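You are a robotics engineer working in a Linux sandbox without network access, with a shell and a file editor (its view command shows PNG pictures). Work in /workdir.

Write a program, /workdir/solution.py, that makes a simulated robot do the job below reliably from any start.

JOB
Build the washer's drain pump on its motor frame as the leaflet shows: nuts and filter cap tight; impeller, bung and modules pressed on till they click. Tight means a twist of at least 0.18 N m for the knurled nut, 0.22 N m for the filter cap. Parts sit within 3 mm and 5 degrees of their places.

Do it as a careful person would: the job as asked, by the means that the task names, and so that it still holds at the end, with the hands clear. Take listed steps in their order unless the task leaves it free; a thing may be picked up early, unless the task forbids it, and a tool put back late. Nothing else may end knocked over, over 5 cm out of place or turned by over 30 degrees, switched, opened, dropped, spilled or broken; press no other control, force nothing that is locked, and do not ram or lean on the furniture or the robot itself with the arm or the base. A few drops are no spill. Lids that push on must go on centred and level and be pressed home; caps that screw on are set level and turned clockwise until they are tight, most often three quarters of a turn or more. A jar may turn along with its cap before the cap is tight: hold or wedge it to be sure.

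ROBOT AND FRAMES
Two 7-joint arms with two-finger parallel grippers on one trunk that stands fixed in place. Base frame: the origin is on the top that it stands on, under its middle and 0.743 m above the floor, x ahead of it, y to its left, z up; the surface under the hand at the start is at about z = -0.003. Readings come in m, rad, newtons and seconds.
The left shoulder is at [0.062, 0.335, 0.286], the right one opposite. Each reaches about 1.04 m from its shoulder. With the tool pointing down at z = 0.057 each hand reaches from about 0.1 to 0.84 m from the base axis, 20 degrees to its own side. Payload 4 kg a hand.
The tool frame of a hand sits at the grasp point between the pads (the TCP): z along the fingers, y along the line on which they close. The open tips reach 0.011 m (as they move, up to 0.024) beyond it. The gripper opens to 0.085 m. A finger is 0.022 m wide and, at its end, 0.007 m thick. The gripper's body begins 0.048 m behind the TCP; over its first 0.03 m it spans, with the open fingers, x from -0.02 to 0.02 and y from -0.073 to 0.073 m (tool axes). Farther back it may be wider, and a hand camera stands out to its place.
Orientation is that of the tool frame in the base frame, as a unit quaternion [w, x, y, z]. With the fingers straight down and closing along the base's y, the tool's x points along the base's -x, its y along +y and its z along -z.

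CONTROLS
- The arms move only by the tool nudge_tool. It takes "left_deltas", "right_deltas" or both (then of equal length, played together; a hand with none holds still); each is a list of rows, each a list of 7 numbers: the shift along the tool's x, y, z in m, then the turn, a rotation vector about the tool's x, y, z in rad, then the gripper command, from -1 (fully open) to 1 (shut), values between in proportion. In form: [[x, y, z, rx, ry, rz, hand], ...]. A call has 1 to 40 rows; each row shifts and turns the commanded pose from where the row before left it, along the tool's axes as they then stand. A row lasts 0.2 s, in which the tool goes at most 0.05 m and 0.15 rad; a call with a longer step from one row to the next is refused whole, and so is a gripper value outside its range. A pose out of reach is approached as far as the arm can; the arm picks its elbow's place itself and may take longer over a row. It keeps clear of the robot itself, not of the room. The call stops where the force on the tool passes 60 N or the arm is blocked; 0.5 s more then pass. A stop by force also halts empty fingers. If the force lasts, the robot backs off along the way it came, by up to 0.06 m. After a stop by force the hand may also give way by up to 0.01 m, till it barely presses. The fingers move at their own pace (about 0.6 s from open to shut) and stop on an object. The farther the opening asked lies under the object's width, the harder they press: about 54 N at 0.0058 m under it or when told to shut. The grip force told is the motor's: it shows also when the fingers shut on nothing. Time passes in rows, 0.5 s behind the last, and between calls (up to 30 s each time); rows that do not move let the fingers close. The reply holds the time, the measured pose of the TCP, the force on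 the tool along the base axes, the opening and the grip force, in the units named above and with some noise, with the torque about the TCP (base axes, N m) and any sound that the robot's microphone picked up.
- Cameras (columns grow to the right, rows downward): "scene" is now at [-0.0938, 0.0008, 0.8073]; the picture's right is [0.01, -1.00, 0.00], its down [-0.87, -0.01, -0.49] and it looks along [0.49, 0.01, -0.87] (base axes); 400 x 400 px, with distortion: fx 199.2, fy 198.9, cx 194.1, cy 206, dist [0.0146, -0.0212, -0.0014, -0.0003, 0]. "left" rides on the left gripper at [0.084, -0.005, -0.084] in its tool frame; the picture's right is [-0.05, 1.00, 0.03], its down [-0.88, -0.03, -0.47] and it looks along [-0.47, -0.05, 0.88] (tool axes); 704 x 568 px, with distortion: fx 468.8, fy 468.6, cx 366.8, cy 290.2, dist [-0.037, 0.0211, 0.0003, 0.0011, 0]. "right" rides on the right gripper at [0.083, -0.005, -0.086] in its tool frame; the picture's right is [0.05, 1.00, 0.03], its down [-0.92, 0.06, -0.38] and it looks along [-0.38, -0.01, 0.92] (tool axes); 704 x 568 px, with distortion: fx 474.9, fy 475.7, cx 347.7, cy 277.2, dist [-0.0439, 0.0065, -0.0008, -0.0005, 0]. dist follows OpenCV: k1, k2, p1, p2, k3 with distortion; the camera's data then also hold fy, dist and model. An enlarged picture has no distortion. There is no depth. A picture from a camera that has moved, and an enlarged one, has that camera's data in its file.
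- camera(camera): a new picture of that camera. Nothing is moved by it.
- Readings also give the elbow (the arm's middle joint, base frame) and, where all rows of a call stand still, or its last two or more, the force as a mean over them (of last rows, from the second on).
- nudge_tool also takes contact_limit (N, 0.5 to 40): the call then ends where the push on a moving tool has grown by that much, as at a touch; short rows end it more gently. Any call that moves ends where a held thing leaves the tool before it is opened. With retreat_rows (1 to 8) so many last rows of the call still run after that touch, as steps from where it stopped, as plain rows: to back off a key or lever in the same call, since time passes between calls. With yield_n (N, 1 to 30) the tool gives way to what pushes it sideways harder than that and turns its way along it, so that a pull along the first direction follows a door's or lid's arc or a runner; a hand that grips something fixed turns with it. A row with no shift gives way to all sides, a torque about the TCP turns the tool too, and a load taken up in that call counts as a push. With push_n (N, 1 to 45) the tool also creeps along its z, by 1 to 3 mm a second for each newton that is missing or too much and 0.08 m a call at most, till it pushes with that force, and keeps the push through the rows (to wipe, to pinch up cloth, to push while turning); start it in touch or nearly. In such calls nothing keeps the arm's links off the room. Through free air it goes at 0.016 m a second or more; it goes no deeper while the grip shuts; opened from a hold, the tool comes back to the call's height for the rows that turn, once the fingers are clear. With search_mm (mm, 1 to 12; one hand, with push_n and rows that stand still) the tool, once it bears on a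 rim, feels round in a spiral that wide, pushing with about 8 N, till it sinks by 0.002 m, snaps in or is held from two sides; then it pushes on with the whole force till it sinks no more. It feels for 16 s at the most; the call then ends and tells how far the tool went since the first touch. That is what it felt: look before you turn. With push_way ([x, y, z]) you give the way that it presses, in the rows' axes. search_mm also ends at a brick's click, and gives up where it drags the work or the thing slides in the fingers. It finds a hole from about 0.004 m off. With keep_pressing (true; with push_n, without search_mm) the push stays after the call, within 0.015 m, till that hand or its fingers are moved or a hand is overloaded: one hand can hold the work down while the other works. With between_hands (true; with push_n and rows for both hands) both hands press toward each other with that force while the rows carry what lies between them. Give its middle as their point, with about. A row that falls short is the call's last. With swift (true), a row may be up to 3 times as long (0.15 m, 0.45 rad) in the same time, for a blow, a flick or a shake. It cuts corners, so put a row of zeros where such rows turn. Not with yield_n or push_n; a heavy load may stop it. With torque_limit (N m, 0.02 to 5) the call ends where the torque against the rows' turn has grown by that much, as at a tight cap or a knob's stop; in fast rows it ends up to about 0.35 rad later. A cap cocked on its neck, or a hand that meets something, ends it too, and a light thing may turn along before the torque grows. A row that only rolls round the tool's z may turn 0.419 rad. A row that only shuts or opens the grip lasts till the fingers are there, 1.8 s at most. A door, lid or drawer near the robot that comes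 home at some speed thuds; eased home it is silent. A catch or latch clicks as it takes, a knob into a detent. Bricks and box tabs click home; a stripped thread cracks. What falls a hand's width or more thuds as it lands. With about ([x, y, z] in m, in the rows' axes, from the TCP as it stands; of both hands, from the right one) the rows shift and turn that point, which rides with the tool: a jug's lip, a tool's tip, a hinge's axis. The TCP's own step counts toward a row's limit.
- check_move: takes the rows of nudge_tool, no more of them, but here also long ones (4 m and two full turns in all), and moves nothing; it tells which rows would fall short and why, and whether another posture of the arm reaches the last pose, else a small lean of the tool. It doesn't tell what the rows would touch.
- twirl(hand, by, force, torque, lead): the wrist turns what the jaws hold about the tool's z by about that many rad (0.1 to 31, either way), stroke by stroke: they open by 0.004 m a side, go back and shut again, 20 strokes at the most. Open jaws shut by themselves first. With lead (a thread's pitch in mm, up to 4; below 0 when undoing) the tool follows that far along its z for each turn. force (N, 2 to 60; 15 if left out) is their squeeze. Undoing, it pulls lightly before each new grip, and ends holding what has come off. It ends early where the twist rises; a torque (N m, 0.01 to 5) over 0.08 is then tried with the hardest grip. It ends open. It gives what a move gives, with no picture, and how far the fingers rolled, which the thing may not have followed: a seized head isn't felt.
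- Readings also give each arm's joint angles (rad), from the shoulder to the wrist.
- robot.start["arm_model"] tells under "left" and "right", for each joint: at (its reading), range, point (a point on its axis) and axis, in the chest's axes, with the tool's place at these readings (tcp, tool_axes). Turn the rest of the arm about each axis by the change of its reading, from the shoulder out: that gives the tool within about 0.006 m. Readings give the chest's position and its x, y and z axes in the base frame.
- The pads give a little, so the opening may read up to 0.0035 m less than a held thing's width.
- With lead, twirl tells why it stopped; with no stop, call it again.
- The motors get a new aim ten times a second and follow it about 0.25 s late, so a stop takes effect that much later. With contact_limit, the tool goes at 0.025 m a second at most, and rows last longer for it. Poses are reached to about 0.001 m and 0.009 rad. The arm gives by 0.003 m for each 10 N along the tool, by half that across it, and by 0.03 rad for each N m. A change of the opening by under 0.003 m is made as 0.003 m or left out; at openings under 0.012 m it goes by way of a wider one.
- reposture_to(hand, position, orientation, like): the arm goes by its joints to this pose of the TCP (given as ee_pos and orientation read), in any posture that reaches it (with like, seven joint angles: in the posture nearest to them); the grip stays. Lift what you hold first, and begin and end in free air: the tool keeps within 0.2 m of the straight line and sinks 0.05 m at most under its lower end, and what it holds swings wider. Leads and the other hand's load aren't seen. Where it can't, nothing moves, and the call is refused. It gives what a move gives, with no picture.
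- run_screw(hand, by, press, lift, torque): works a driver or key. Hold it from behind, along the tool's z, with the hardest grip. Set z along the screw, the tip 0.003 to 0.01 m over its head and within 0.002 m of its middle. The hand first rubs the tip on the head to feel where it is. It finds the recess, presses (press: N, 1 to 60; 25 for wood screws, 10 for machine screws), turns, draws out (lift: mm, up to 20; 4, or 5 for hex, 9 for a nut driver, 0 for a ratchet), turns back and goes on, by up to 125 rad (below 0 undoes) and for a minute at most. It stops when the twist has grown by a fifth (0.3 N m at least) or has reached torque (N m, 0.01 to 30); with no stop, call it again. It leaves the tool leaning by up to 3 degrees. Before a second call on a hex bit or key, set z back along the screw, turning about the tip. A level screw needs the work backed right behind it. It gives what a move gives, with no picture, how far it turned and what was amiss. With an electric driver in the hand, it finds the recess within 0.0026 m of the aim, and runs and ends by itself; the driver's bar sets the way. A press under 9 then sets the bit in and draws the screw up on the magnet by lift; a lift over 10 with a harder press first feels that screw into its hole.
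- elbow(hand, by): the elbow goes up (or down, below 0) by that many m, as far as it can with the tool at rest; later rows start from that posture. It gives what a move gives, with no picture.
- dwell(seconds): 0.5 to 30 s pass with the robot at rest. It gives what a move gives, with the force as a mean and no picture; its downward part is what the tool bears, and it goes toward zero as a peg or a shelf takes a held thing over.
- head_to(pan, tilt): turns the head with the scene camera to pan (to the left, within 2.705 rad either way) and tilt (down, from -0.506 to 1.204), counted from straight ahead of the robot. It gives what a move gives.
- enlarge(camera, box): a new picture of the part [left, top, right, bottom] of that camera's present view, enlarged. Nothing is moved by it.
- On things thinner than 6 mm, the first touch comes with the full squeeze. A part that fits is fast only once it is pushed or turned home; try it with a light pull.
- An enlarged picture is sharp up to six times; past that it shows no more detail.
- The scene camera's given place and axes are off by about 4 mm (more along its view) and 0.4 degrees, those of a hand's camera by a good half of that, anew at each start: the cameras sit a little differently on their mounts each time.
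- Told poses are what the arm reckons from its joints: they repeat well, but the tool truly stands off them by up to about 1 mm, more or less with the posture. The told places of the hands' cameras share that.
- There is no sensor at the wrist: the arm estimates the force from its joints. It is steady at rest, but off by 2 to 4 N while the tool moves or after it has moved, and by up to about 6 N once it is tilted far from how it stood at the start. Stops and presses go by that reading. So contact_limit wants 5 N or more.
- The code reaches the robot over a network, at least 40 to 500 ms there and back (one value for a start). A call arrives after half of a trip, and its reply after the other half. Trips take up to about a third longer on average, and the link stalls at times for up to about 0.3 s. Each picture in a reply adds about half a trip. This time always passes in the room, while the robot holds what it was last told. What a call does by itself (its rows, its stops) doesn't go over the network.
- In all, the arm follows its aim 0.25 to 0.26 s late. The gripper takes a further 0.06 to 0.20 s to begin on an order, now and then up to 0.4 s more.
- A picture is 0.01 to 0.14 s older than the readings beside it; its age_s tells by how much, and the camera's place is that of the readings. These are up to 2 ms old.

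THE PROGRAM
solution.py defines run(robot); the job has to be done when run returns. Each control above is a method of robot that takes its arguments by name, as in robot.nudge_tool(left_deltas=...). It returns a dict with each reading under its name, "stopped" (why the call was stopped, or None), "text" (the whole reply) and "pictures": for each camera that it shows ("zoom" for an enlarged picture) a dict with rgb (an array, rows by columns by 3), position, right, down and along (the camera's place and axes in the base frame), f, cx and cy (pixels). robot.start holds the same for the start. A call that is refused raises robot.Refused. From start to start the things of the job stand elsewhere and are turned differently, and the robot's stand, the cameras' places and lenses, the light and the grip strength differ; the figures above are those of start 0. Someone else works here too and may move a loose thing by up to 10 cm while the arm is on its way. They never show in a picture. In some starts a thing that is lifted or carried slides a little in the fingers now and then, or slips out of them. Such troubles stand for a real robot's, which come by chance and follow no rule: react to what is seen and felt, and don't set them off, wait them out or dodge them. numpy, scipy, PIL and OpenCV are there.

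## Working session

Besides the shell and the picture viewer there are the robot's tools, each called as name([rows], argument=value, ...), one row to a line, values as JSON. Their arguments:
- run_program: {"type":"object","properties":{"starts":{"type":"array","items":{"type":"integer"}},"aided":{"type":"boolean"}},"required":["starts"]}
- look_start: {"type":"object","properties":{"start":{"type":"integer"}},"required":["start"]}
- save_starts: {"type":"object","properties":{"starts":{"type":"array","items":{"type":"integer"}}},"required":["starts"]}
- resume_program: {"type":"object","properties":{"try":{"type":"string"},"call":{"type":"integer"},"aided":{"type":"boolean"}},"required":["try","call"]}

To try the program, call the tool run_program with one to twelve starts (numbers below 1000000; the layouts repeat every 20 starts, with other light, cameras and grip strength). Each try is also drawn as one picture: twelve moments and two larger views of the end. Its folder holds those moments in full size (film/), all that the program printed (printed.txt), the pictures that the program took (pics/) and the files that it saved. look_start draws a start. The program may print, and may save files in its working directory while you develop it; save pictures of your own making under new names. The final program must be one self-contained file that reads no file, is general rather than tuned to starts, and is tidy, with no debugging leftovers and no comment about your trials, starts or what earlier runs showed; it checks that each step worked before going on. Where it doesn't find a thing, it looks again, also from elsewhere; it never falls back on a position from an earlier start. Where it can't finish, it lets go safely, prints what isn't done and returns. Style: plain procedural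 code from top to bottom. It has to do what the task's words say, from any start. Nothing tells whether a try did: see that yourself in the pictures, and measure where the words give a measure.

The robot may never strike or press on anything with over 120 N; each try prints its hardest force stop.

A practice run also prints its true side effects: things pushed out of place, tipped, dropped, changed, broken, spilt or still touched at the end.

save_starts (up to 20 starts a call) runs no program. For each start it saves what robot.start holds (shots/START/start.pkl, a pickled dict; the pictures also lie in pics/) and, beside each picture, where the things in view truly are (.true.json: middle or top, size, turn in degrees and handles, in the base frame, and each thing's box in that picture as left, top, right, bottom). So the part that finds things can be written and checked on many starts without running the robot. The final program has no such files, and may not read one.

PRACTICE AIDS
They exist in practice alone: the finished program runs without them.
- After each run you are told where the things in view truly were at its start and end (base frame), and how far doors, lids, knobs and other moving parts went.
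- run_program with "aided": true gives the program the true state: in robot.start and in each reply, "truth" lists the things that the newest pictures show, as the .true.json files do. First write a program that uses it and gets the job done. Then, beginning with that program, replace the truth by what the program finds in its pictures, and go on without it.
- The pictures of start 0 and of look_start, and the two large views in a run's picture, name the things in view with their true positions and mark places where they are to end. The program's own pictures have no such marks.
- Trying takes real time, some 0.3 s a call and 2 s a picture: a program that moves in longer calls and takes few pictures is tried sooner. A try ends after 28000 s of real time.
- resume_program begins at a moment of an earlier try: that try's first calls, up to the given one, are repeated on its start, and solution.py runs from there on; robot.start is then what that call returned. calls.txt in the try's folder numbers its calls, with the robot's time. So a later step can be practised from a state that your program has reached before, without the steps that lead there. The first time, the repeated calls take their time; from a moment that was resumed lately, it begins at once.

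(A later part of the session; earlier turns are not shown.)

```bash
cd /workdir && cat src/40_motion.py src/50_look.py src/60_survey.py
```

```text
# ---------------------------------------------------------------- moving the arms

OPEN = 0.085
STRETCH = 0.716
STIFFNESS = 2700
WRIST = -0.31 * Z
DOWN = pose(axes=np.diag([-1.0, 1.0, -1.0]))
state = {}
arms = {}


class Trouble(Exception):
    """A step did not go as intended."""


def call(control, **arguments):
    try:
        reply = getattr(state["robot"], control)(**arguments)
    except state["robot"].Refused as refusal:
        raise Trouble(f"{control} was refused: {refusal}") from None
    state["last"] = reply
    if "time_s" in reply:
        state["reply"] = reply
    return reply


def reading(hand, name):
    return np.array(state["reply"][f"{hand}_{name}"], float)


def tool(hand):
    return pose(reading(hand, "ee_pos"), Rotation.from_quat(np.roll(reading(hand, "orientation"), -1)).as_matrix())


def downward(place, yaw=0.0, lean=0.0):
    """A tool pose that points down, its camera looking towards yaw; lean tips the camera's side up."""
    return pose(place, turn(yaw * Z)) @ DOWN @ spin(lean * Y)


def other(hand):
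    return HANDS[hand == "left"]


def shoulder(hand):
    return apply(state["chest"], arms[hand]["model"]["point"][1])


def heading_of(hand, place):
    return np.arctan2(*(place - shoulder(hand))[1::-1])


def forward(hand, joints):
    """The tool's pose at these joint angles, and a point on and the direction of each joint's axis."""
    model = arms[hand]["model"]
    chain, points, axes = state["chest"], [], []
    for point, axis, angle in zip(model["point"], model["axis"], joints - model["at"]):
        points.append(apply(chain, point))
        axes.append(chain[:3, :3] @ axis)
        rotation = turn(axis * angle)
        chain = chain @ pose(point - rotation @ point, rotation)
    return chain @ pose(model["tcp"], model["tool_axes"].T), np.array(points), np.array(axes)


def off_mast(points):
    """Distances from the head's mast, which leans back between the arms."""
    return length(np.cross(points - 0.11 * Z, unit(Z - 0.25 * X)))


def posture(hand, target, margin=0.1):
    """Joint angles, elbow up, that reach the target clear of the mast and the joints' ends; None if there are none."""
    model = arms[hand]["model"]
    wrist = apply(inverse(state["chest"]) @ target, WRIST) - model["point"][1]
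    if not 0.24 < length(wrist) < STRETCH - 0.1 * margin:
        return None
    heading = np.arctan2(wrist[1], wrist[0]) * model["axis"][0, 2]
    joints = np.array([heading, 0.5, 0, 1.6, 0, 1.04, 0])
    joints[6] = yaw_of(inverse(forward(hand, joints)[0]) @ target) * np.sign(model["axis"][6] @ model["tool_axes"][2])
    for _ in range(25):
        now, points, axes = forward(hand, joints)
        miss = np.r_[target[:3, 3] - now[:3, 3], 0.3 * cv2.Rodrigues(target[:3, :3] @ now[:3, :3].T)[0][:, 0]]
        if length(miss) < 0.2 * MM:
            joints = wrap(joints)
            slack = np.minimum(joints - model["range"][:, 0], model["range"][:, 1] - joints)
            clear = off_mast(np.linspace(points[3], points[5], 8)).min() > 0.15 + 0.2 * margin
            return joints if clear and (slack > margin * np.array([1, 1, 1, 0.3, 1, 1, 3])).all() else None
        slopes = np.vstack([np.cross(axes, now[:3, 3] - points).T, 0.3 * axes.T]) * [1, 1, 0, 1, 1, 1, 1]
        step = slopes.T @ np.linalg.solve(slopes @ slopes.T + 1e-5 * np.eye(6), miss)
        joints = joints + step * min(1, 0.5 / np.abs(step).max())
    return None


def between(start, end, share):
    return pose(start[:3, 3] + share * (end[:3, 3] - start[:3, 3]),
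                start[:3, :3] @ turn(share * turn_vector(inverse(start) @ end)))


def line(start, end, stride=0.045, swing=0.14):
    """Poses from just after start to end, in even steps."""
    count = int(max(np.divide(gap(start, end), (stride, swing)))) + 1
    return [between(start, end, share) for share in np.arange(1, count + 1) / count]


def aim(hand):
    """The pose that the arm is commanded to. The readings scatter round it, and rows start from it."""
    return arms[hand]["aim"]


def reckon_aim(hand, anew, push=0.0):
    """Refine the aim with the latest reading, or take it anew from the reading and the downward push."""
    arm, now = arms[hand], raised(tool(hand), -push / STIFFNESS)
    anew = anew or np.greater(gap(now, arm["aim"]), (0.003, 0.03)).any()
    arm["readings"] = 1 if anew else min(arm["readings"] + 1, 6)
    arm["aim"] = now if anew else between(arm["aim"], now, 1 / arm["readings"])


def rows_for(hand, poses):
    steps = [inverse(before) @ after for before, after in zip([aim(hand)] + poses, poses)]
    return [np.r_[step[:3, 3], turn_vector(step), 1 - 2 * arms[hand]["opening"] / OPEN].tolist() for step in steps]


def follow(hand, poses, opening=None, **options):
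    """Send the tool through these poses, one row each. Returns the reply."""
    if opening is not None:
        arms[hand]["opening"] = float(np.clip(opening, 0, OPEN))
    rows = rows_for(hand, poses)
    for first in range(0, len(rows), 40):
        reply = call("nudge_tool", **{f"{hand}_deltas": rows[first:first + 40]}, **options)
        if reply["stopped"]:
            break
    if arms[hand]["hold"] and "left the tool" in str(reply["stopped"]):
        arms[hand]["hold"]["gone"] = True
    moved, arms[hand]["aim"] = poses[-1] is not aim(hand), poses[-1]
    if "push_n" in options:
        reckon_aim(hand, True, reading(hand, "wrist_force")[2])
    elif reply["stopped"] or moved and not options:
        reckon_aim(hand, bool(reply["stopped"]))
    return reply


def move(hand, target, opening=None, stride=0.045, **options):
    return follow(hand, line(aim(hand), target, stride) + [target], opening, **options)


def cruise(hand, poses, opening=None):
    """Follow poses on which nothing should stop the hand."""
    stopped = follow(hand, poses + poses[-1:], opening)["stopped"]
    if stopped:
        raise Trouble(stopped)


def grip(hand, opening):
    follow(hand, [aim(hand)], opening)
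    return float(reading(hand, "grip_width"))


def swing_path(hand, target, goal):
    """Poses from the tool to the target round the shoulder, turning the wrist the way its joint allows."""
    start, now = aim(hand), reading(hand, "joint angles")
    ends = np.array([start[:3, 3], target[:3, 3]]) - shoulder(hand)
    radii, headings = length(ends[:, :2]), np.arctan2(ends[:, 1], ends[:, 0])
    sweep = length([radii.max() * (headings[1] - headings[0]), radii[1] - radii[0], ends[1, 2] - ends[0, 2]])
    between = [forward(hand, now + share * (goal - now))[0] for share in np.linspace(0, 1, 13)]
    count = int(max(sweep / 0.04, sum(gap(a, b)[1] for a, b in zip(between, between[1:])) / 0.13)) + 1
    path = []
    for share in np.arange(1, count) / count:
        radius, heading, height = (np.interp(share, [0, 1], v) for v in (radii, headings, ends[:, 2]))
        path.append(pose(shoulder(hand) + [radius * np.cos(heading), radius * np.sin(heading), height],
                         forward(hand, now + share * (goal - now))[0][:3, :3]))
    return [start] + path + [target]


def within_reach(hand, target):
    """The target, drawn in towards the shoulder if the arm is too short for it."""
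    wrist = apply(target, WRIST) - shoulder(hand)
    excess = length(wrist[:2]) - np.sqrt(max((STRETCH - 0.006) ** 2 - wrist[2] ** 2, 0.04))
    return pose(-max(excess, 0) * unit(wrist * [1, 1, 0])) @ target


def draped(hand, path, points):
    """The path lifted into one arc on which these points of the tool clear all that is on the bench."""
    roof = np.maximum(obstacles()[-1], 0.06) + 0.018
    lifts = [max(0, depths_in(roof, apply(step, points)).max()) for step in path]
    heights = np.array([step[2, 3] for step in path]) + lifts
    heights = np.maximum(heights, ndimage.maximum_filter1d(heights * (np.array(lifts) > 0), 3))
    heights = np.minimum(np.maximum.accumulate(heights), np.maximum.accumulate(heights[::-1])[::-1])
    return [within_reach(hand, raised(step, height - step[2, 3])) for step, height in zip(path, heights)]


def reposture(hand, target, joints):
    """Let the arm go by its joints to the target, in the posture nearest to these joint angles."""
    call("reposture_to", hand=hand, position=target[:3, 3].tolist(), like=joints.tolist(),
         orientation=np.roll(Rotation.from_matrix(target[:3, :3]).as_quat(), 1).tolist())
    reckon_aim(hand, True)


def travel(hand, target, opening=None):
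    """Take the hand and its load up, across and down to the target."""
    goal = posture(hand, target, 0)
    if goal is None:
        raise Trouble(f"the {hand} arm does not reach")
    widths = [float(reading(hand, "grip_width"))] + ([] if opening is None else [opening])
    points, hold = [hand_points(hand, width) for width in widths], arms[hand]["hold"]
    if hold:
        points.append(apply(hold["pose"], skin(shape_of(hold["part"]["kind"]), 0.008)) + 0.005 * Z)
    arc = draped(hand, swing_path(hand, target, goal), np.vstack(points))
    if gap(aim(hand), arc[0])[0] > 0.008:
        cruise(hand, line(aim(hand), arc[0]))
    path = [step for before, after in zip([aim(hand)] + arc[1:], arc[1:]) for step in line(before, after, 0.049, 0.148)]
    samples = path[::-1][::1 + len(path) // 40][::-1]
    if "every row is in reach" in call("check_move", **{f"{hand}_deltas": rows_for(hand, samples)})["text"]:
        cruise(hand, path, opening)
    else:
        note("check_move", state["last"]["text"][:300])
    if np.greater(gap(tool(hand), arc[-1]), (0.012, 0.06)).any():
        top = max(max(step[2, 3] for step in arc), world["level"] + 0.3)
        high = [within_reach(hand, raised(step, top - step[2, 3])) for step in swing_path(hand, target, goal)]
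        move(hand, high[0], opening)
        try:
            reposture(hand, high[-1], goal)
        except Trouble:
            for step in high[4::4] + high[-1:]:
                cruise(hand, line(aim(hand), step))
    # Left to itself, the elbow may sag sideways until it is close to the mast.
    if abs(reading(hand, "joint angles")[2]) > 0.2 and off_mast(reading(hand, "elbow")) < 0.2:
        before = reading(hand, "elbow")
        call("elbow", hand=hand, by=0.2)
        note("elbow", before, reading(hand, "elbow"), forward(hand, goal)[1][3], (tool(hand) - aim(hand))[:3, 3] / MM)
        reckon_aim(hand, True)
    if gap(aim(hand), target)[0] > 0.002:
        cruise(hand, line(aim(hand), target, 0.03))
    if np.greater(gap(tool(hand), target), (0.006, 0.05)).any():
        raise Trouble(f"the {hand} hand did not get to its place")


# ---------------------------------------------------------------- looking

def camera_pose(picture):
    axes = np.array([picture["right"], picture["down"], picture["along"]]).T
    return pose(picture["position"], Rotation.from_matrix(axes).as_matrix())


def lens(camera):
    """What a camera would see now, without taking a picture."""
    picture = state["cameras"][camera]
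    eye = tool(camera) @ arms[camera]["mount"] @ arms[camera]["trim"] if camera in HANDS else camera_pose(picture)
    return dict(rgb=picture["rgb"], f=picture["f"], centre=np.array([picture["cx"], picture["cy"]]), eye=eye)


def look(camera, points=None, margin=0.0):
    """Take a view: the whole field, or enlarged to hold these points and a margin round them."""
    whole = lens(camera)
    size = np.array(whole["rgb"].shape[1::-1], float)
    middle, share = size / 2, 1.0
    if points is not None:
        pixels = np.clip(project(whole, points), 0, size)
        border = margin * whole["f"] / length(points - whole["eye"][:3, 3]).min()
        share = np.clip(((np.ptp(pixels, axis=0) + 2 * border) / size).max(), 1 / 6, 1)
        middle = np.clip((pixels.min(0) + pixels.max(0)) / 2, share * size / 2, size - share * size / 2)
    box = np.clip(np.r_[middle - share * size / 2, middle + share * size / 2], 0, np.r_[size, size])
    picture = call("enlarge", camera=camera, box=box.tolist())["pictures"]["zoom"]
    view = dict(rgb=picture["rgb"], tones=cv2.GaussianBlur(tones(picture["rgb"]), (0, 0), 0.8), f=picture["f"],
                centre=np.array([picture["cx"], picture["cy"]]), eye=camera_pose(picture), fingers=[])
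    if camera in HANDS:
        view["hand"] = camera
        view["tool"] = view["eye"] @ inverse(arms[camera]["mount"])
        view["eye"] = view["eye"] @ arms[camera]["trim"]
        view["fingers"] = placed(finger_shape(float(reading(camera, "grip_width"))), view["tool"])
    return view


def eye_on(hand, point, distance, yaw, lean):
    """The tool pose at which the hand's camera has the point in clear view at that distance."""
    eye = downward((0, 0, 0), yaw, lean) @ arms[hand]["mount"]
    return downward(point - apply(eye, distance * unit(Z - 0.1 * Y)), yaw, lean)


def wake(robot):
    """Take over the readings that the robot starts with."""
    start = robot.start
    state.update(robot=robot, reply=start, cameras=dict(start["pictures"]),
                 chest=pose(start["chest position"], Rotation.from_matrix(np.transpose(start["chest axes"])).as_matrix()))
    for camera in HANDS + ("scene",):
        if camera not in state["cameras"]:
            state["cameras"][camera] = call("camera", camera=camera)["pictures"][camera]
    for hand in HANDS:
        model = {name: np.array(value, float) for name, value in start["arm_model"][hand].items()}
        model.update(axis=unit(model["axis"]), tool_axes=Rotation.from_matrix(model["tool_axes"]).as_matrix())
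        arms[hand] = dict(model=model, opening=OPEN, trim=np.eye(4), hold=None,
                          mount=inverse(tool(hand)) @ camera_pose(state["cameras"][hand]))
        reckon_aim(hand, True)


# ---------------------------------------------------------------- getting to know the bench

def outward(hand):
    return 1 if hand == "left" else -1


def perch(hand, x, y):
    """Bring the hand high over its own side, its camera looking straight down, and untwist the arm there."""
    target = downward((x, outward(hand) * (y + 0.04), 0.35), outward(hand) * np.pi / 2, 0.4)
    if gap(tool(hand), target)[0] > 0.03:
        travel(hand, target, OPEN)
        if np.abs(reading(hand, "joint angles")[[2, 4]]).max() > 1.0:
            note("untwist", hand, reading(hand, "joint angles"))
            with suppress(Trouble):
                reposture(hand, target, posture(hand, target, 0))
            note("now", reading(hand, "joint angles"))


def park(hand):
    perch(hand, 0.26, 0.55)


def frame_views(hand):
    """Views of the frame from far and near and from several sides."""
    frame, views = world["frame"], []
    for distance, aside in ((0.42, 2.9), (0.42, 0.4), (0.24, 0.4), (0.24, 2.3), (0.24, 1.2)):
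        yaw = heading_of(hand, frame[:3, 3]) + outward(hand) * aside
        options = [eye_on(hand, apply(frame, 0.03 * Z), nearer * distance, yaw - outward(hand) * back * aside, lean)
                   for lean in (0, -0.25, 0.25) for nearer in (1, 0.9) for back in (0, 0.2, 0.4)]
        options = [option for option in options if option[2, 3] > 0.14 and posture(hand, option) is not None]
        if options:
            travel(hand, options[0], OPEN)
            call("dwell", seconds=0.5)
            views.append(look(hand, corners(shape_of("frame", frame)), 0.025))
    return views


def calibrate(hand, views):
    """Find how the hand's camera truly sits, the frame's pose and the kit's scale from views of the frame."""
    arm, frame, pairs = arms[hand], world["frame"], []
    for view in views:
        where, _ = locate(view, "frame", [frame @ spin(a * Z) for a in (-0.06, -0.03, 0, 0.03, 0.06)], 0.03)
        for reach in (6 * MM, 3 * MM):
            where, support = fit([view], shape_of("frame"), where, [0.02] * 3 + [0.02] * 3, reach=reach)
        if support > 0.55:
            pairs.append((view["tool"] @ arm["mount"], inverse(view["eye"]) @ where))
    if len(pairs) < 3:
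        raise Trouble(f"the {hand} camera does not make out the frame")

    def misfit(x):
        errors = [inverse(pose(x[6:9], turn(x[9:12]) @ turn(yaw_of(frame) * Z))) @ eye @ pose(x[:3], turn(x[3:6]))
                  @ pose(seen[:3, 3] * (1 + x[12]), seen[:3, :3]) for eye, seen in pairs]
        return np.r_[np.ravel([np.r_[error[:3, 3] / (0.25 * MM), turn_vector(error) / 0.002] for error in errors]),
                     x[:3] / (3 * MM), x[3:6] / 0.005, x[9:11] / 0.002, x[12] / 0.05]

    x = least_squares(misfit, np.r_[np.zeros(6), frame[:3, 3], np.zeros(4)], x_scale=MM, loss="soft_l1", f_scale=2).x
    arm["trim"] = pose(x[:3], turn(x[3:6]))
    world.update(frame=pose(x[6:9], turn((yaw_of(frame) + x[11]) * Z)), level=x[8], scale=world["scale"] * (1 + x[12]))


def touch_core(hand):
    """Correct the camera's height on the hand by a light touch on the frame's core."""
    frame = world["frame"]
    spot = apply(frame, world["scale"] * MM * np.array([0, -20, 24])) + tip_reach(0) * Z
    touching = downward(spot, yaw_of(frame) + np.pi / 2)
    if posture(hand, raised(touching, 0.1)) is None:
        return
    travel(hand, raised(touching, 0.1), 0)
    move(hand, raised(touching, 0.02), stride=0.03)
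    touched = move(hand, raised(touching, -0.014), stride=3 * MM, contact_limit=6)["stopped"]
    error = tool(hand)[2, 3] - spot[2]
    move(hand, raised(touching, 0.1))
    if touched and abs(error) < 0.012:
        arms[hand]["trim"] = pose(-error * arms[hand]["mount"][2, :3]) @ arms[hand]["trim"]
        world.update(frame=raised(frame, error), level=world["level"] + error)


def sweep(hand):
    """Views that cover the hand's side of the bench."""
    views = []
    for x, y in ((0.56, 0.06), (0.24, 0.06), (0.26, 0.3), (0.56, 0.3), (0.54, 0.5), (0.26, 0.55)):
        perch(hand, x, y)
        views.append(look(hand))
    return views


def find_parts(views, kinds):
    """Give a place to each part of these kinds that has none and that the views show."""
    for kind in kinds:
        for downs, enough in ((KINDS[kind]["downs"][:1], 0.75), (KINDS[kind]["downs"], 0.45)):
            missing = [part for part in parts if part["kind"] == kind and part["pose"] is None]
            if missing:
                for part, (where, score) in zip(missing, search(views, kind, downs, things(), len(missing))):
                    if score > enough:
                        part["pose"] = where
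                    note("found", kind, where[:3, 3], "%.2f" % score, "up %.1f" % where[2, 2])


def blue_side(views):
    """On which side of the frame, 1 or -1, the blue module's socket is."""
    sockets = apply(world["frame"], world["scale"] * MM * np.array([[[40, -61, 20], [-40, -61, 20]]]))
    right, left = sum(sample(painted(view, "blue"), project(view, sockets)) * in_picture(view, project(view, sockets))
                      for view in views)[0]
    note("blue", right, left)
    return 1 if right >= left else -1


def find_frame(views):
    """Find roughly where the frame stands and how large the kit is."""
    found = []
    for scale in (0.92, 0.95, 0.98, 1.01):
        world["scale"] = scale
        found += [(score, scale, where) for where, score in search(views, "frame", [-Z], [], 1, 4)]
    note("frames", [("%.2f" % score, scale, "%.0f" % np.degrees(yaw_of(where))) for score, scale, where in found])
    if not found:
        raise Trouble("the motor frame was not found")
    _, world["scale"], world["frame"] = max(found, key=lambda entry: entry[0])


def survey():
    """Find the frame, calibrate both hands on it, and map the bench with the parts on it."""
    world["cartons"][:] = 0.26
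    park("right")
    views = sweep("left") + sweep("right")
    world["cartons"][:] = 0
    find_frame(views)
    for hand in HANDS[::-1]:
        world["leaflet"] = find_leaflet(views)
        world["cartons"] = carton_heights(views, "card", things())
        park(other(hand))
        calibrate(hand, frame_views(hand))
        touch_core(hand)
        arms[hand]["frame"] = world["frame"]
        note(hand, world["frame"][:3, 3] / MM, world["scale"])
        for view in views:
            view["eye"] = view["tool"] @ arms[view["hand"]]["mount"] @ arms[view["hand"]]["trim"]
    world["leaflet"], world["blue side"] = find_leaflet(views), blue_side(views)
    find_parts(views, list(KINDS)[1:])
    for part in parts:
        part["examined"] = part["pose"] is not None and part["pose"][2, 2] > 0.9 and part["kind"] not in MODULES
    # The plate hides most of its wooden rest.
    plates = [body for part in parts if part["kind"] == "plate" and part["pose"] is not None for body in shape_of("plate", part["pose"])]
    wood = np.maximum(wood_heights(views, things()), np.minimum(height_map(plates), 0.01)[::2, ::2])
    world["cartons"] = np.maximum(carton_heights(views, "card white", things()), wood)
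```

```bash
cd /workdir && cat src/70_plan.py src/80_track.py
```

```text
# ---------------------------------------------------------------- choosing a grasp
# A grasp is the tool's pose in the part's frame. The jaws always close across the part's axis.

# Per kind, in mm: the width between the jaws, the height of the grip's middle, how far the tips
# pass it, and the height under which they must not go.
GRIPS = {
    "rotor": (23, 19, 8, 3), "coil": (28, 15, 8, 2), "plate": (38.8, 15, 5, 10), "gasket": (56, 4, 2.5, 1.5),
    "seal": (22, 7, 2, 5), "impeller": (31, 7, 4, 2), "housing": (52, 52, 8, 44), "buffer": (18, 4.5, 2.5, 2),
    "nut": (26, 11, 2, 3), "filter": (37.6, 40, 4, 36), "cap": (59, 20, 6, 5), "capacitor": (22, 17, 4, 2),
    "cut-out": (22, 17, 4, 2), "bung": (16, 12, 5, 2),
}
DELICATE = {"gasket": 6, "seal": 1, "buffer": 1, "impeller": 1, "bung": 0.5}
LEANS = sorted(np.radians(range(-170, 181, 10)), key=abs)
HOVER = 0.06
SEATED = 0.0028


def width_of(kind):
    return GRIPS[kind][0] * world["scale"] * MM


def jaws_for(kind, start):
    """How wide a part at this pose is between the jaws, and from which sides (in 24ths of a turn) they take it."""
    width, sides = GRIPS[kind][0], range(0, 24, 6 if KINDS[kind]["period"] == 1 / 4 else 1)
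    if kind in MODULES:
        width, sides = (22, (6, 18)) if abs(start[2, 0]) < 0.7 else (15, (0, 12))
    elif kind == "impeller" and start[2, 2] < 0.5:
        width, sides = 23.6, range(3, 24, 6)
    elif kind == "plate" and start[2, 2] < -0.5:
        width, sides = 58, (0, 12)
    return width * world["scale"] * MM, sides


def grasp_for(kind, start, azimuth, lean):
    """The grasp from this side and at this lean, drawn back so that no corner of a pad goes too low."""
    _, middle, beyond, lowest = np.array(GRIPS[kind]) * world["scale"] * MM
    if start[2, 2] < 0.5 and kind != "housing":
        middle, beyond = middle if kind == "rotor" else (middle + 2 * middle_of(kind)[2]) / 3, max(beyond, 4 * MM)
    tips = downward(middle * Z, azimuth, lean)
    if kind == "plate" and start[2, 2] < -0.5:
        # A leaning hand takes the overturned plate by its near end, so that it can tip away from the hand.
        tips[:3, 3] = np.array([-70 * np.round(0.9 * tips[0, 2]), 0, 4]) * world["scale"] * MM
    tips = start @ tips @ pose(beyond * Z)
    floor = max(apply(start, lowest * Z)[2] if start[2, 2] > 0.9 else -1, bottom_of(kind, start) + 1.5 * MM)
    slope, lack = tips[2, 0], max(0, floor - tips[2, 3] + 0.011 * abs(tips[2, 0]))
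    slide = min(0.005 if start[2, 2] > -0.5 else 0.008, lack / (abs(slope) + 1e-6), 0.015 * abs(slope))
    back = (lack - slide * abs(slope)) / max(-tips[2, 2], 0.3) + tip_reach(jaws_for(kind, start)[0])
    return inverse(start) @ tips @ pose((np.sign(slope) * slide, 0, -back))


def leaving(kind, goal, grasp):
    """The tool's pose for leaving a part at the goal. On the bench a steep lean is eased:
    the part is let go on an edge, from which it tips onto its face."""
    target, points = goal @ grasp, corners(shape_of(kind, goal))
    lean = np.arctan2(target[2, 0], -target[2, 2])
    feet = points[points[:, 2] < world["level"] + 0.3 * MM]
    if abs(lean) < 0.45 or not len(feet):
        return target
    axis, middle = -np.sign(lean) * unit(target[:3, 1] * [1, 1, 0]), apply(goal, middle_of(kind))
    edge = feet[(feet @ np.cross(axis, Z)).argmax()]
    steepest = np.arctan2((edge - middle) @ np.cross(axis, Z), middle[2] - edge[2]) - 0.3
    return pose(edge, turn(max(min(abs(lean) - 0.45, steepest), 0) * axis)) @ pose(-edge) @ target


def in_sight(hand, target, point, maps):
    """Whether nothing on the bench would hide the point from the hand's camera at the target."""
    return depths_in(maps[0], np.linspace(point, apply(target, arms[hand]["mount"][:3, 3]), 100)[8:]).max() < 0


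def effort(hand, target, maps, points):
    """How awkward it is for the hand to work at the target; from 1 on it cannot."""
    cost = crowding(maps, target, points) if target[2, 2] < -0.45 else np.inf
    joints = posture(hand, target) if cost < 2 else None
    if joints is None or posture(hand, raised(target, HOVER), 0.02) is None:
        return np.inf
    stretch = length(apply(target, WRIST) - shoulder(hand))
    blind = not in_sight(hand, target, apply(target, 0.02 * Z), maps)
    return (cost + 0.1 * (1 + target[2, 2]) + 0.002 * joints[6] ** 2 + 0.1 * blind
            + np.interp(stretch, [0.24, 0.33, 0.64, 0.71], [0.15, 0, 0, 0.05]))


def best_move(kind, start, goal, maps, limit, barred=()):
    """The easiest way to take a part from one pose to another in one grasp, or None."""
    turns = {0: 1, 1 / 4: 6, 1 / 2: 12, 1: 24}[KINDS[kind]["period"]]
    width, sides = jaws_for(kind, start)
    points = {hand: hand_points(hand, width + 0.008) for hand in HANDS}
    delicate = DELICATE.get(kind, 0) * (kind == "gasket" or bottom_of(kind, goal) > world["level"] + 0.03)
    best = None
    for lean in LEANS:
        for hand in HANDS:
            takes = {side: start @ downward(0, side * np.pi / 12, lean) for side in sides}
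            takes = [side for side, take in takes.items() if take[2, 2] < -0.45 and abs(take[2, 1]) < 0.22
                     and not any(hand == whose and gap(take, tried)[1] < 0.5 for whose, tried in barred)]
            penalty = delicate * abs(lean) + (0.1 * abs(lean) + 0.5 * lean ** 2) * (start[2, 2] > 0.9)
            if not takes or penalty >= limit:
                continue
            grasp = spin(-takes[0] * np.pi / 12 * Z) @ grasp_for(kind, start, takes[0] * np.pi / 12, lean)
            grasps = [spin(side * np.pi / 12 * Z) @ grasp for side in range(24)]
            picks = {side: effort(hand, start @ grasps[side], maps, points[hand]) for side in takes}
            for side in range(24):
                cost, take = min([(picks[take] + penalty, take) for take in takes if (side - take) % turns == 0],
                                 default=(np.inf, 0))
                cost += effort(hand, leaving(kind, goal, grasps[side]), maps, points[hand]) if cost < limit else 0
                if cost < limit:
                    best = dict(cost=cost, hand=hand, grasp=grasps[take], goal=goal @ spin((side - take) * np.pi / 12 * Z))
                    limit = cost
    return best


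def free_spots(maps):
    """Roomy places on the bench that both arms reach."""
    room = cv2.distanceTransform(np.uint8(maps[0] <= 0), cv2.DIST_L2, 5) * CELL
    spots = CORNER + CELL * grid(range(room.shape[1]), range(room.shape[0]))
    merit = np.minimum(room, 0.1) - 0.2 * np.maximum(length(spots - [0.3, 0]), 0.06) - 9 * (np.abs(spots[..., 0] - 0.35) > 0.2)
    chosen = []
    for _ in range(3):
        chosen.append(spots.reshape(-1, 2)[merit.argmax()])
        merit[length(spots - chosen[-1]) < 0.1] = -9
    return [np.r_[spot, world["level"]] for spot in chosen]


def is_free(kind, rest, heights):
    return depths_in(heights, apply(raised(rest, MM), skin(shape_of(kind), 0.006))).max() < 0


def best_drag(kind, start, maps, limit):
    """The easiest way to drag a part, with the shut fingers on its top, to where there is room to grip it; or None."""
    outline, options, best = corners(shape_of(kind, start)), [], None
    top = outline[outline[:, 2] > outline[:, 2].max() - 2 * MM].mean(0)
    for hand in HANDS:
        points = hand_points(hand, 0)
        targets = [downward(top, side * np.pi / 6, lean) @ pose((0.011 * np.sign(lean), 0, -tip_reach(0)))
                   for side in range(12) for lean in (0, 0.25, -0.25, 0.5, -0.5, 0.8)]
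        options += [(effort(hand, target, maps, points), hand, target, points) for target in targets]
    options = sorted(options, key=lambda option: option[0])[:10]
    for way in np.vstack([circle(distance, 0, 16) for distance in (0.035, 0.06, 0.09, 0.13)]):
        end = pose(way) @ start
        toll = 2 * length(way) + 0.15 * (not is_free(kind, end, maps[-1]))
        if toll < limit and all(is_free(kind, step, maps[0]) for step in line(start, end, 0.01)[1:]):
            costs = [toll + max(cost, effort(hand, pose(way) @ target, maps, points)) for cost, hand, target, points in options]
            after = best_move(kind, end, end, maps, limit - min(costs))
            if after:
                limit, (_, hand, target, _) = min(costs) + after["cost"], options[np.argmin(costs)]
                best = dict(cost=limit, hand=hand, drag=(inverse(start) @ target, way))
    return best


def best_detour(part, seat, maps, limit):
    """The easiest move to a rest on the bench from which the part gets to its seat or more upright, or None."""
    kind, start, spots, best = part["kind"], part["pose"], free_spots(maps), None
    # A part that lies askew at one of the free spots gains nothing by a move that does not turn it up.
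    settled = start[2, 2] < 0.5 and length((apply(start, middle_of(kind)) - spots)[:, :2]).min() < 0.02
    rests = [rest for down in KINDS[kind]["downs"] for spot in spots for rest in stances(kind, spot, [down], np.pi / 4)
             if rest[2, 2] > start[2, 2] + settled - 0.5 and is_free(kind, rest, maps[3])]
    for rest in sorted(rests, key=lambda rest: -round(rest[2, 2])):
        first = best_move(kind, start, rest, maps, limit, part["barred"])
        further = [(goal, 0.8 - 0.4 * goal[2, 2]) for goal in rests if goal[2, 2] > rest[2, 2] + 0.5 and gap(goal, rest)[0] < 0.06]
        for goal, toll in [(seat, 0)] + further if first else []:
            second = best_move(kind, rest, goal, maps, limit - first["cost"] - toll)
            if second:
                best, limit = dict(first, halfway=True), first["cost"] + second["cost"] + toll - 0.05
                if limit - toll < 0.2:
                    return best
    return best


def plan(part, seat):
    """The next move that gets the part towards its seat."""
    kind, start, maps = part["kind"], part["pose"], obstacles(part)
    best = best_move(kind, start, seat, maps, 4.0, part["barred"])
    if kind != "gasket" and (best is None or best["cost"] > 0.35):
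        best = best_detour(part, seat, maps, best["cost"] - 0.35 if best else 4.0) or best
    if best is None or best["cost"] > 0.5 and not best_move(kind, start, start, maps, 1.0, part["barred"]):
        best = best_drag(kind, start, maps, min(best["cost"] if best else 9, 1.6)) or best
    if best is None:
        part["barred"] = []
        lose(part, start[:3, 3], "lies where neither hand gets at it")
    return best


# ---------------------------------------------------------------- keeping track of a part

def lose(part, place, what):
    part.update(pose=None, last=place, examined=False)
    raise Trouble(f"the {part['kind']} {what}")


def sight(hand, part):
    """Look at a part from where the hand is and refine its pose. Returns the view."""
    kind, expected = part["kind"], part["pose"]
    view = look(hand, corners(shape_of(kind, expected)), 0.014)
    part["pose"], score = locate(view, kind, [expected], 0.008, things(part))
    note("sight", kind, hand, "%.2f" % score, (part["pose"][:3, 3] - expected[:3, 3]) / MM, np.degrees(turn_vector(part["pose"] @ inverse(expected))))
    if score < 0.42:
        lose(part, expected[:3, 3], "is not where it was")
    return view


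def visit(point, yaws, leans, distances):
    """Bring a camera to where it has the point in clear view. Returns its hand, or None if neither gets there."""
    maps = obstacles()
    for hand in sorted(HANDS, key=lambda hand: length(point - shoulder(hand))):
        points = hand_points(hand, OPEN)
        for option in [eye_on(hand, point, distance, yaw, lean) for yaw in yaws for distance in distances for lean in leans]:
            if (in_sight(hand, option, point, maps) and crowding(maps, option, points) < 0.05
                    and posture(hand, option) is not None):
                park(other(hand))
                travel(hand, option, OPEN)
                return hand
    return None


def views_round(point, distances, radius=None):
    """Views of a point from up to three sides: of the whole field, or of that radius round it."""
    views = []
    for yaw in (0.5 * np.pi, np.pi, -0.5 * np.pi, 0):
        hand = len(views) < 3 and visit(point, yaw + np.array([0, 0.5, -0.5]), (-0.05, 0.2, -0.3, 0.4), distances)
        if hand:
            views.append(look(hand, point[None] if radius else None, radius))
    return views


def check_others(views, found):
    """Follow up the loose parts that have been knocked aside, as far as the views show them."""
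    for part in parts:
        if part is not found and part["pose"] is not None and not part["fitted"]:
            kind, covers = part["kind"], things(part)
            clear = [view for view in views if clarity(view, apply(part["pose"], 2 * middle_of(kind)), covers) > 800]
            if clear and all(locate(view, kind, [part["pose"]], 2 * MM, covers)[1] < 0.6 for view in clear):
                for where, score in search(clear, kind, KINDS[kind]["downs"], covers, 1)[:1]:
                    note("other", kind, (where - part["pose"])[:3, 3] / MM, "%.2f" % score)
                    if score > 0.7:
                        part.update(pose=where, examined=False)


def find_again(part):
    """Look for a part round where it was last, then on the frame, then all over the bench."""
    kind, tried = part["kind"], []
    for place, distances in ((part["last"], (0.34, 0.28, 0.22)), (world["frame"][:3, 3], (0.24, 0.28)), (None, None)):
        views = []
        for hand in HANDS if place is None else ():
            park(other(hand))
            views += sweep(hand)
        views = views or views_round(place + (depths_in(obstacles()[3], place[None])[0] + 0.01) * Z, distances)
        for where, score in sightings(views, kind)[:3] if views else ():
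            middle = apply(where, middle_of(kind))
            note("seems", kind, middle * 1000, "%.2f" % score, "up %.1f" % where[2, 2])
            if score > 0.35 and all(length(middle - point) > 0.015 for point in tried):
                tried.append(middle)
                if examine(part, middle):
                    return check_others(views, part)
    raise Trouble(f"the {kind} was not found")


def foot_mark(part, way):
    """How clearly an end of a part shows a dark socket, or a coil's copper; None if no camera gets to see that end."""
    kind, end = part["kind"], part["pose"] @ way
    if end[2, 2] > 0.4:
        return None
    yaws = np.arctan2(end[1, 2], end[0, 2]) + np.array([0, 0.4, -0.4, 0.7, -0.7]) * (1 if end[2, 2] > -0.9 else 4)
    hand = visit(end[:3, 3], yaws, np.array([-0.3, 0]) - 0.4 * end[2, 2], (0.2, 0.3))
    if hand is None:
        return None
    view = sight(hand, part)
    spots = np.arange(-8, 9)[:, None] * X + np.arange(-1, 2)[:, None, None] * Y
    size = world["scale"] * MM * {"coil": 1.5, "impeller": 0.75, "bung": 0.8}.get(kind, 1)
    pixels = project(view, apply(part["pose"] @ way, size * spots))
    light, sides = sample(view["tones"][..., 0], pixels).mean(0), [0, 1, -2, -1]
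    note("pic foot", kind, "%.2f %.2f" % (light[sides].mean() - light[5:-5].mean(), sample(painted(view, "copper"), pixels)[:, sides].mean()))
    return 0.3 * sample(painted(view, "copper"), pixels)[:, sides].mean() if kind == "coil" else light[sides].mean() - light[5:-5].mean()


def examine(part, middle):
    """See from near by how a part lies and which of its ends is its foot. Returns whether it is there."""
    kind = part["kind"]
    part.update(pose=None, last=middle)
    views = views_round(middle, size_of(kind) / 2 + np.array([0.18, 0.25]), 0.04 + size_of(kind) / 2)
    found = sightings(views, kind) if views else []
    note("pic examined", kind, len(views), [("%.2f" % score, "up %.2f" % where[2, 2], "%.0f" % ((bottom_of(kind, where) - world["level"]) / MM)) for where, score in found[:2]])
    if not found or found[0][1] < 0.58:
        return False
    part.update(pose=found[0][0], examined=True)
    if kind == "plate":
        # The plate's outline is the same either way up, but for the collar.
        where, _ = fit(views, shape_of(kind), part["pose"], [8 * MM] * 3 + [0.2] * 3, things(part), 6 * MM)
        down, up = sorted([where, where @ pose(8 * MM * world["scale"] * Z, turn(np.pi * Y))], key=lambda way: way[2, 2])
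        _, collar = fit(views, shape_of(kind)[1:2], up, [0.2 * MM] * 3 + [0.002] * 3, things(part), 0.6 * MM)
        note("collar %.2f" % collar)
        part["pose"] = up if collar > 0.2 else down
    if kind in CLICKS + ("coil",):
        flip = pose(2 * middle_of(kind), turn(np.pi * Y))
        marks = [foot_mark(part, way) for way in (np.eye(4), flip)]
        part["examined"] = marks != [None, None]
        here, there = (0.15 if mark is None else mark for mark in marks)
        if there > here:
            part["pose"] = part["pose"] @ flip
    return True
```

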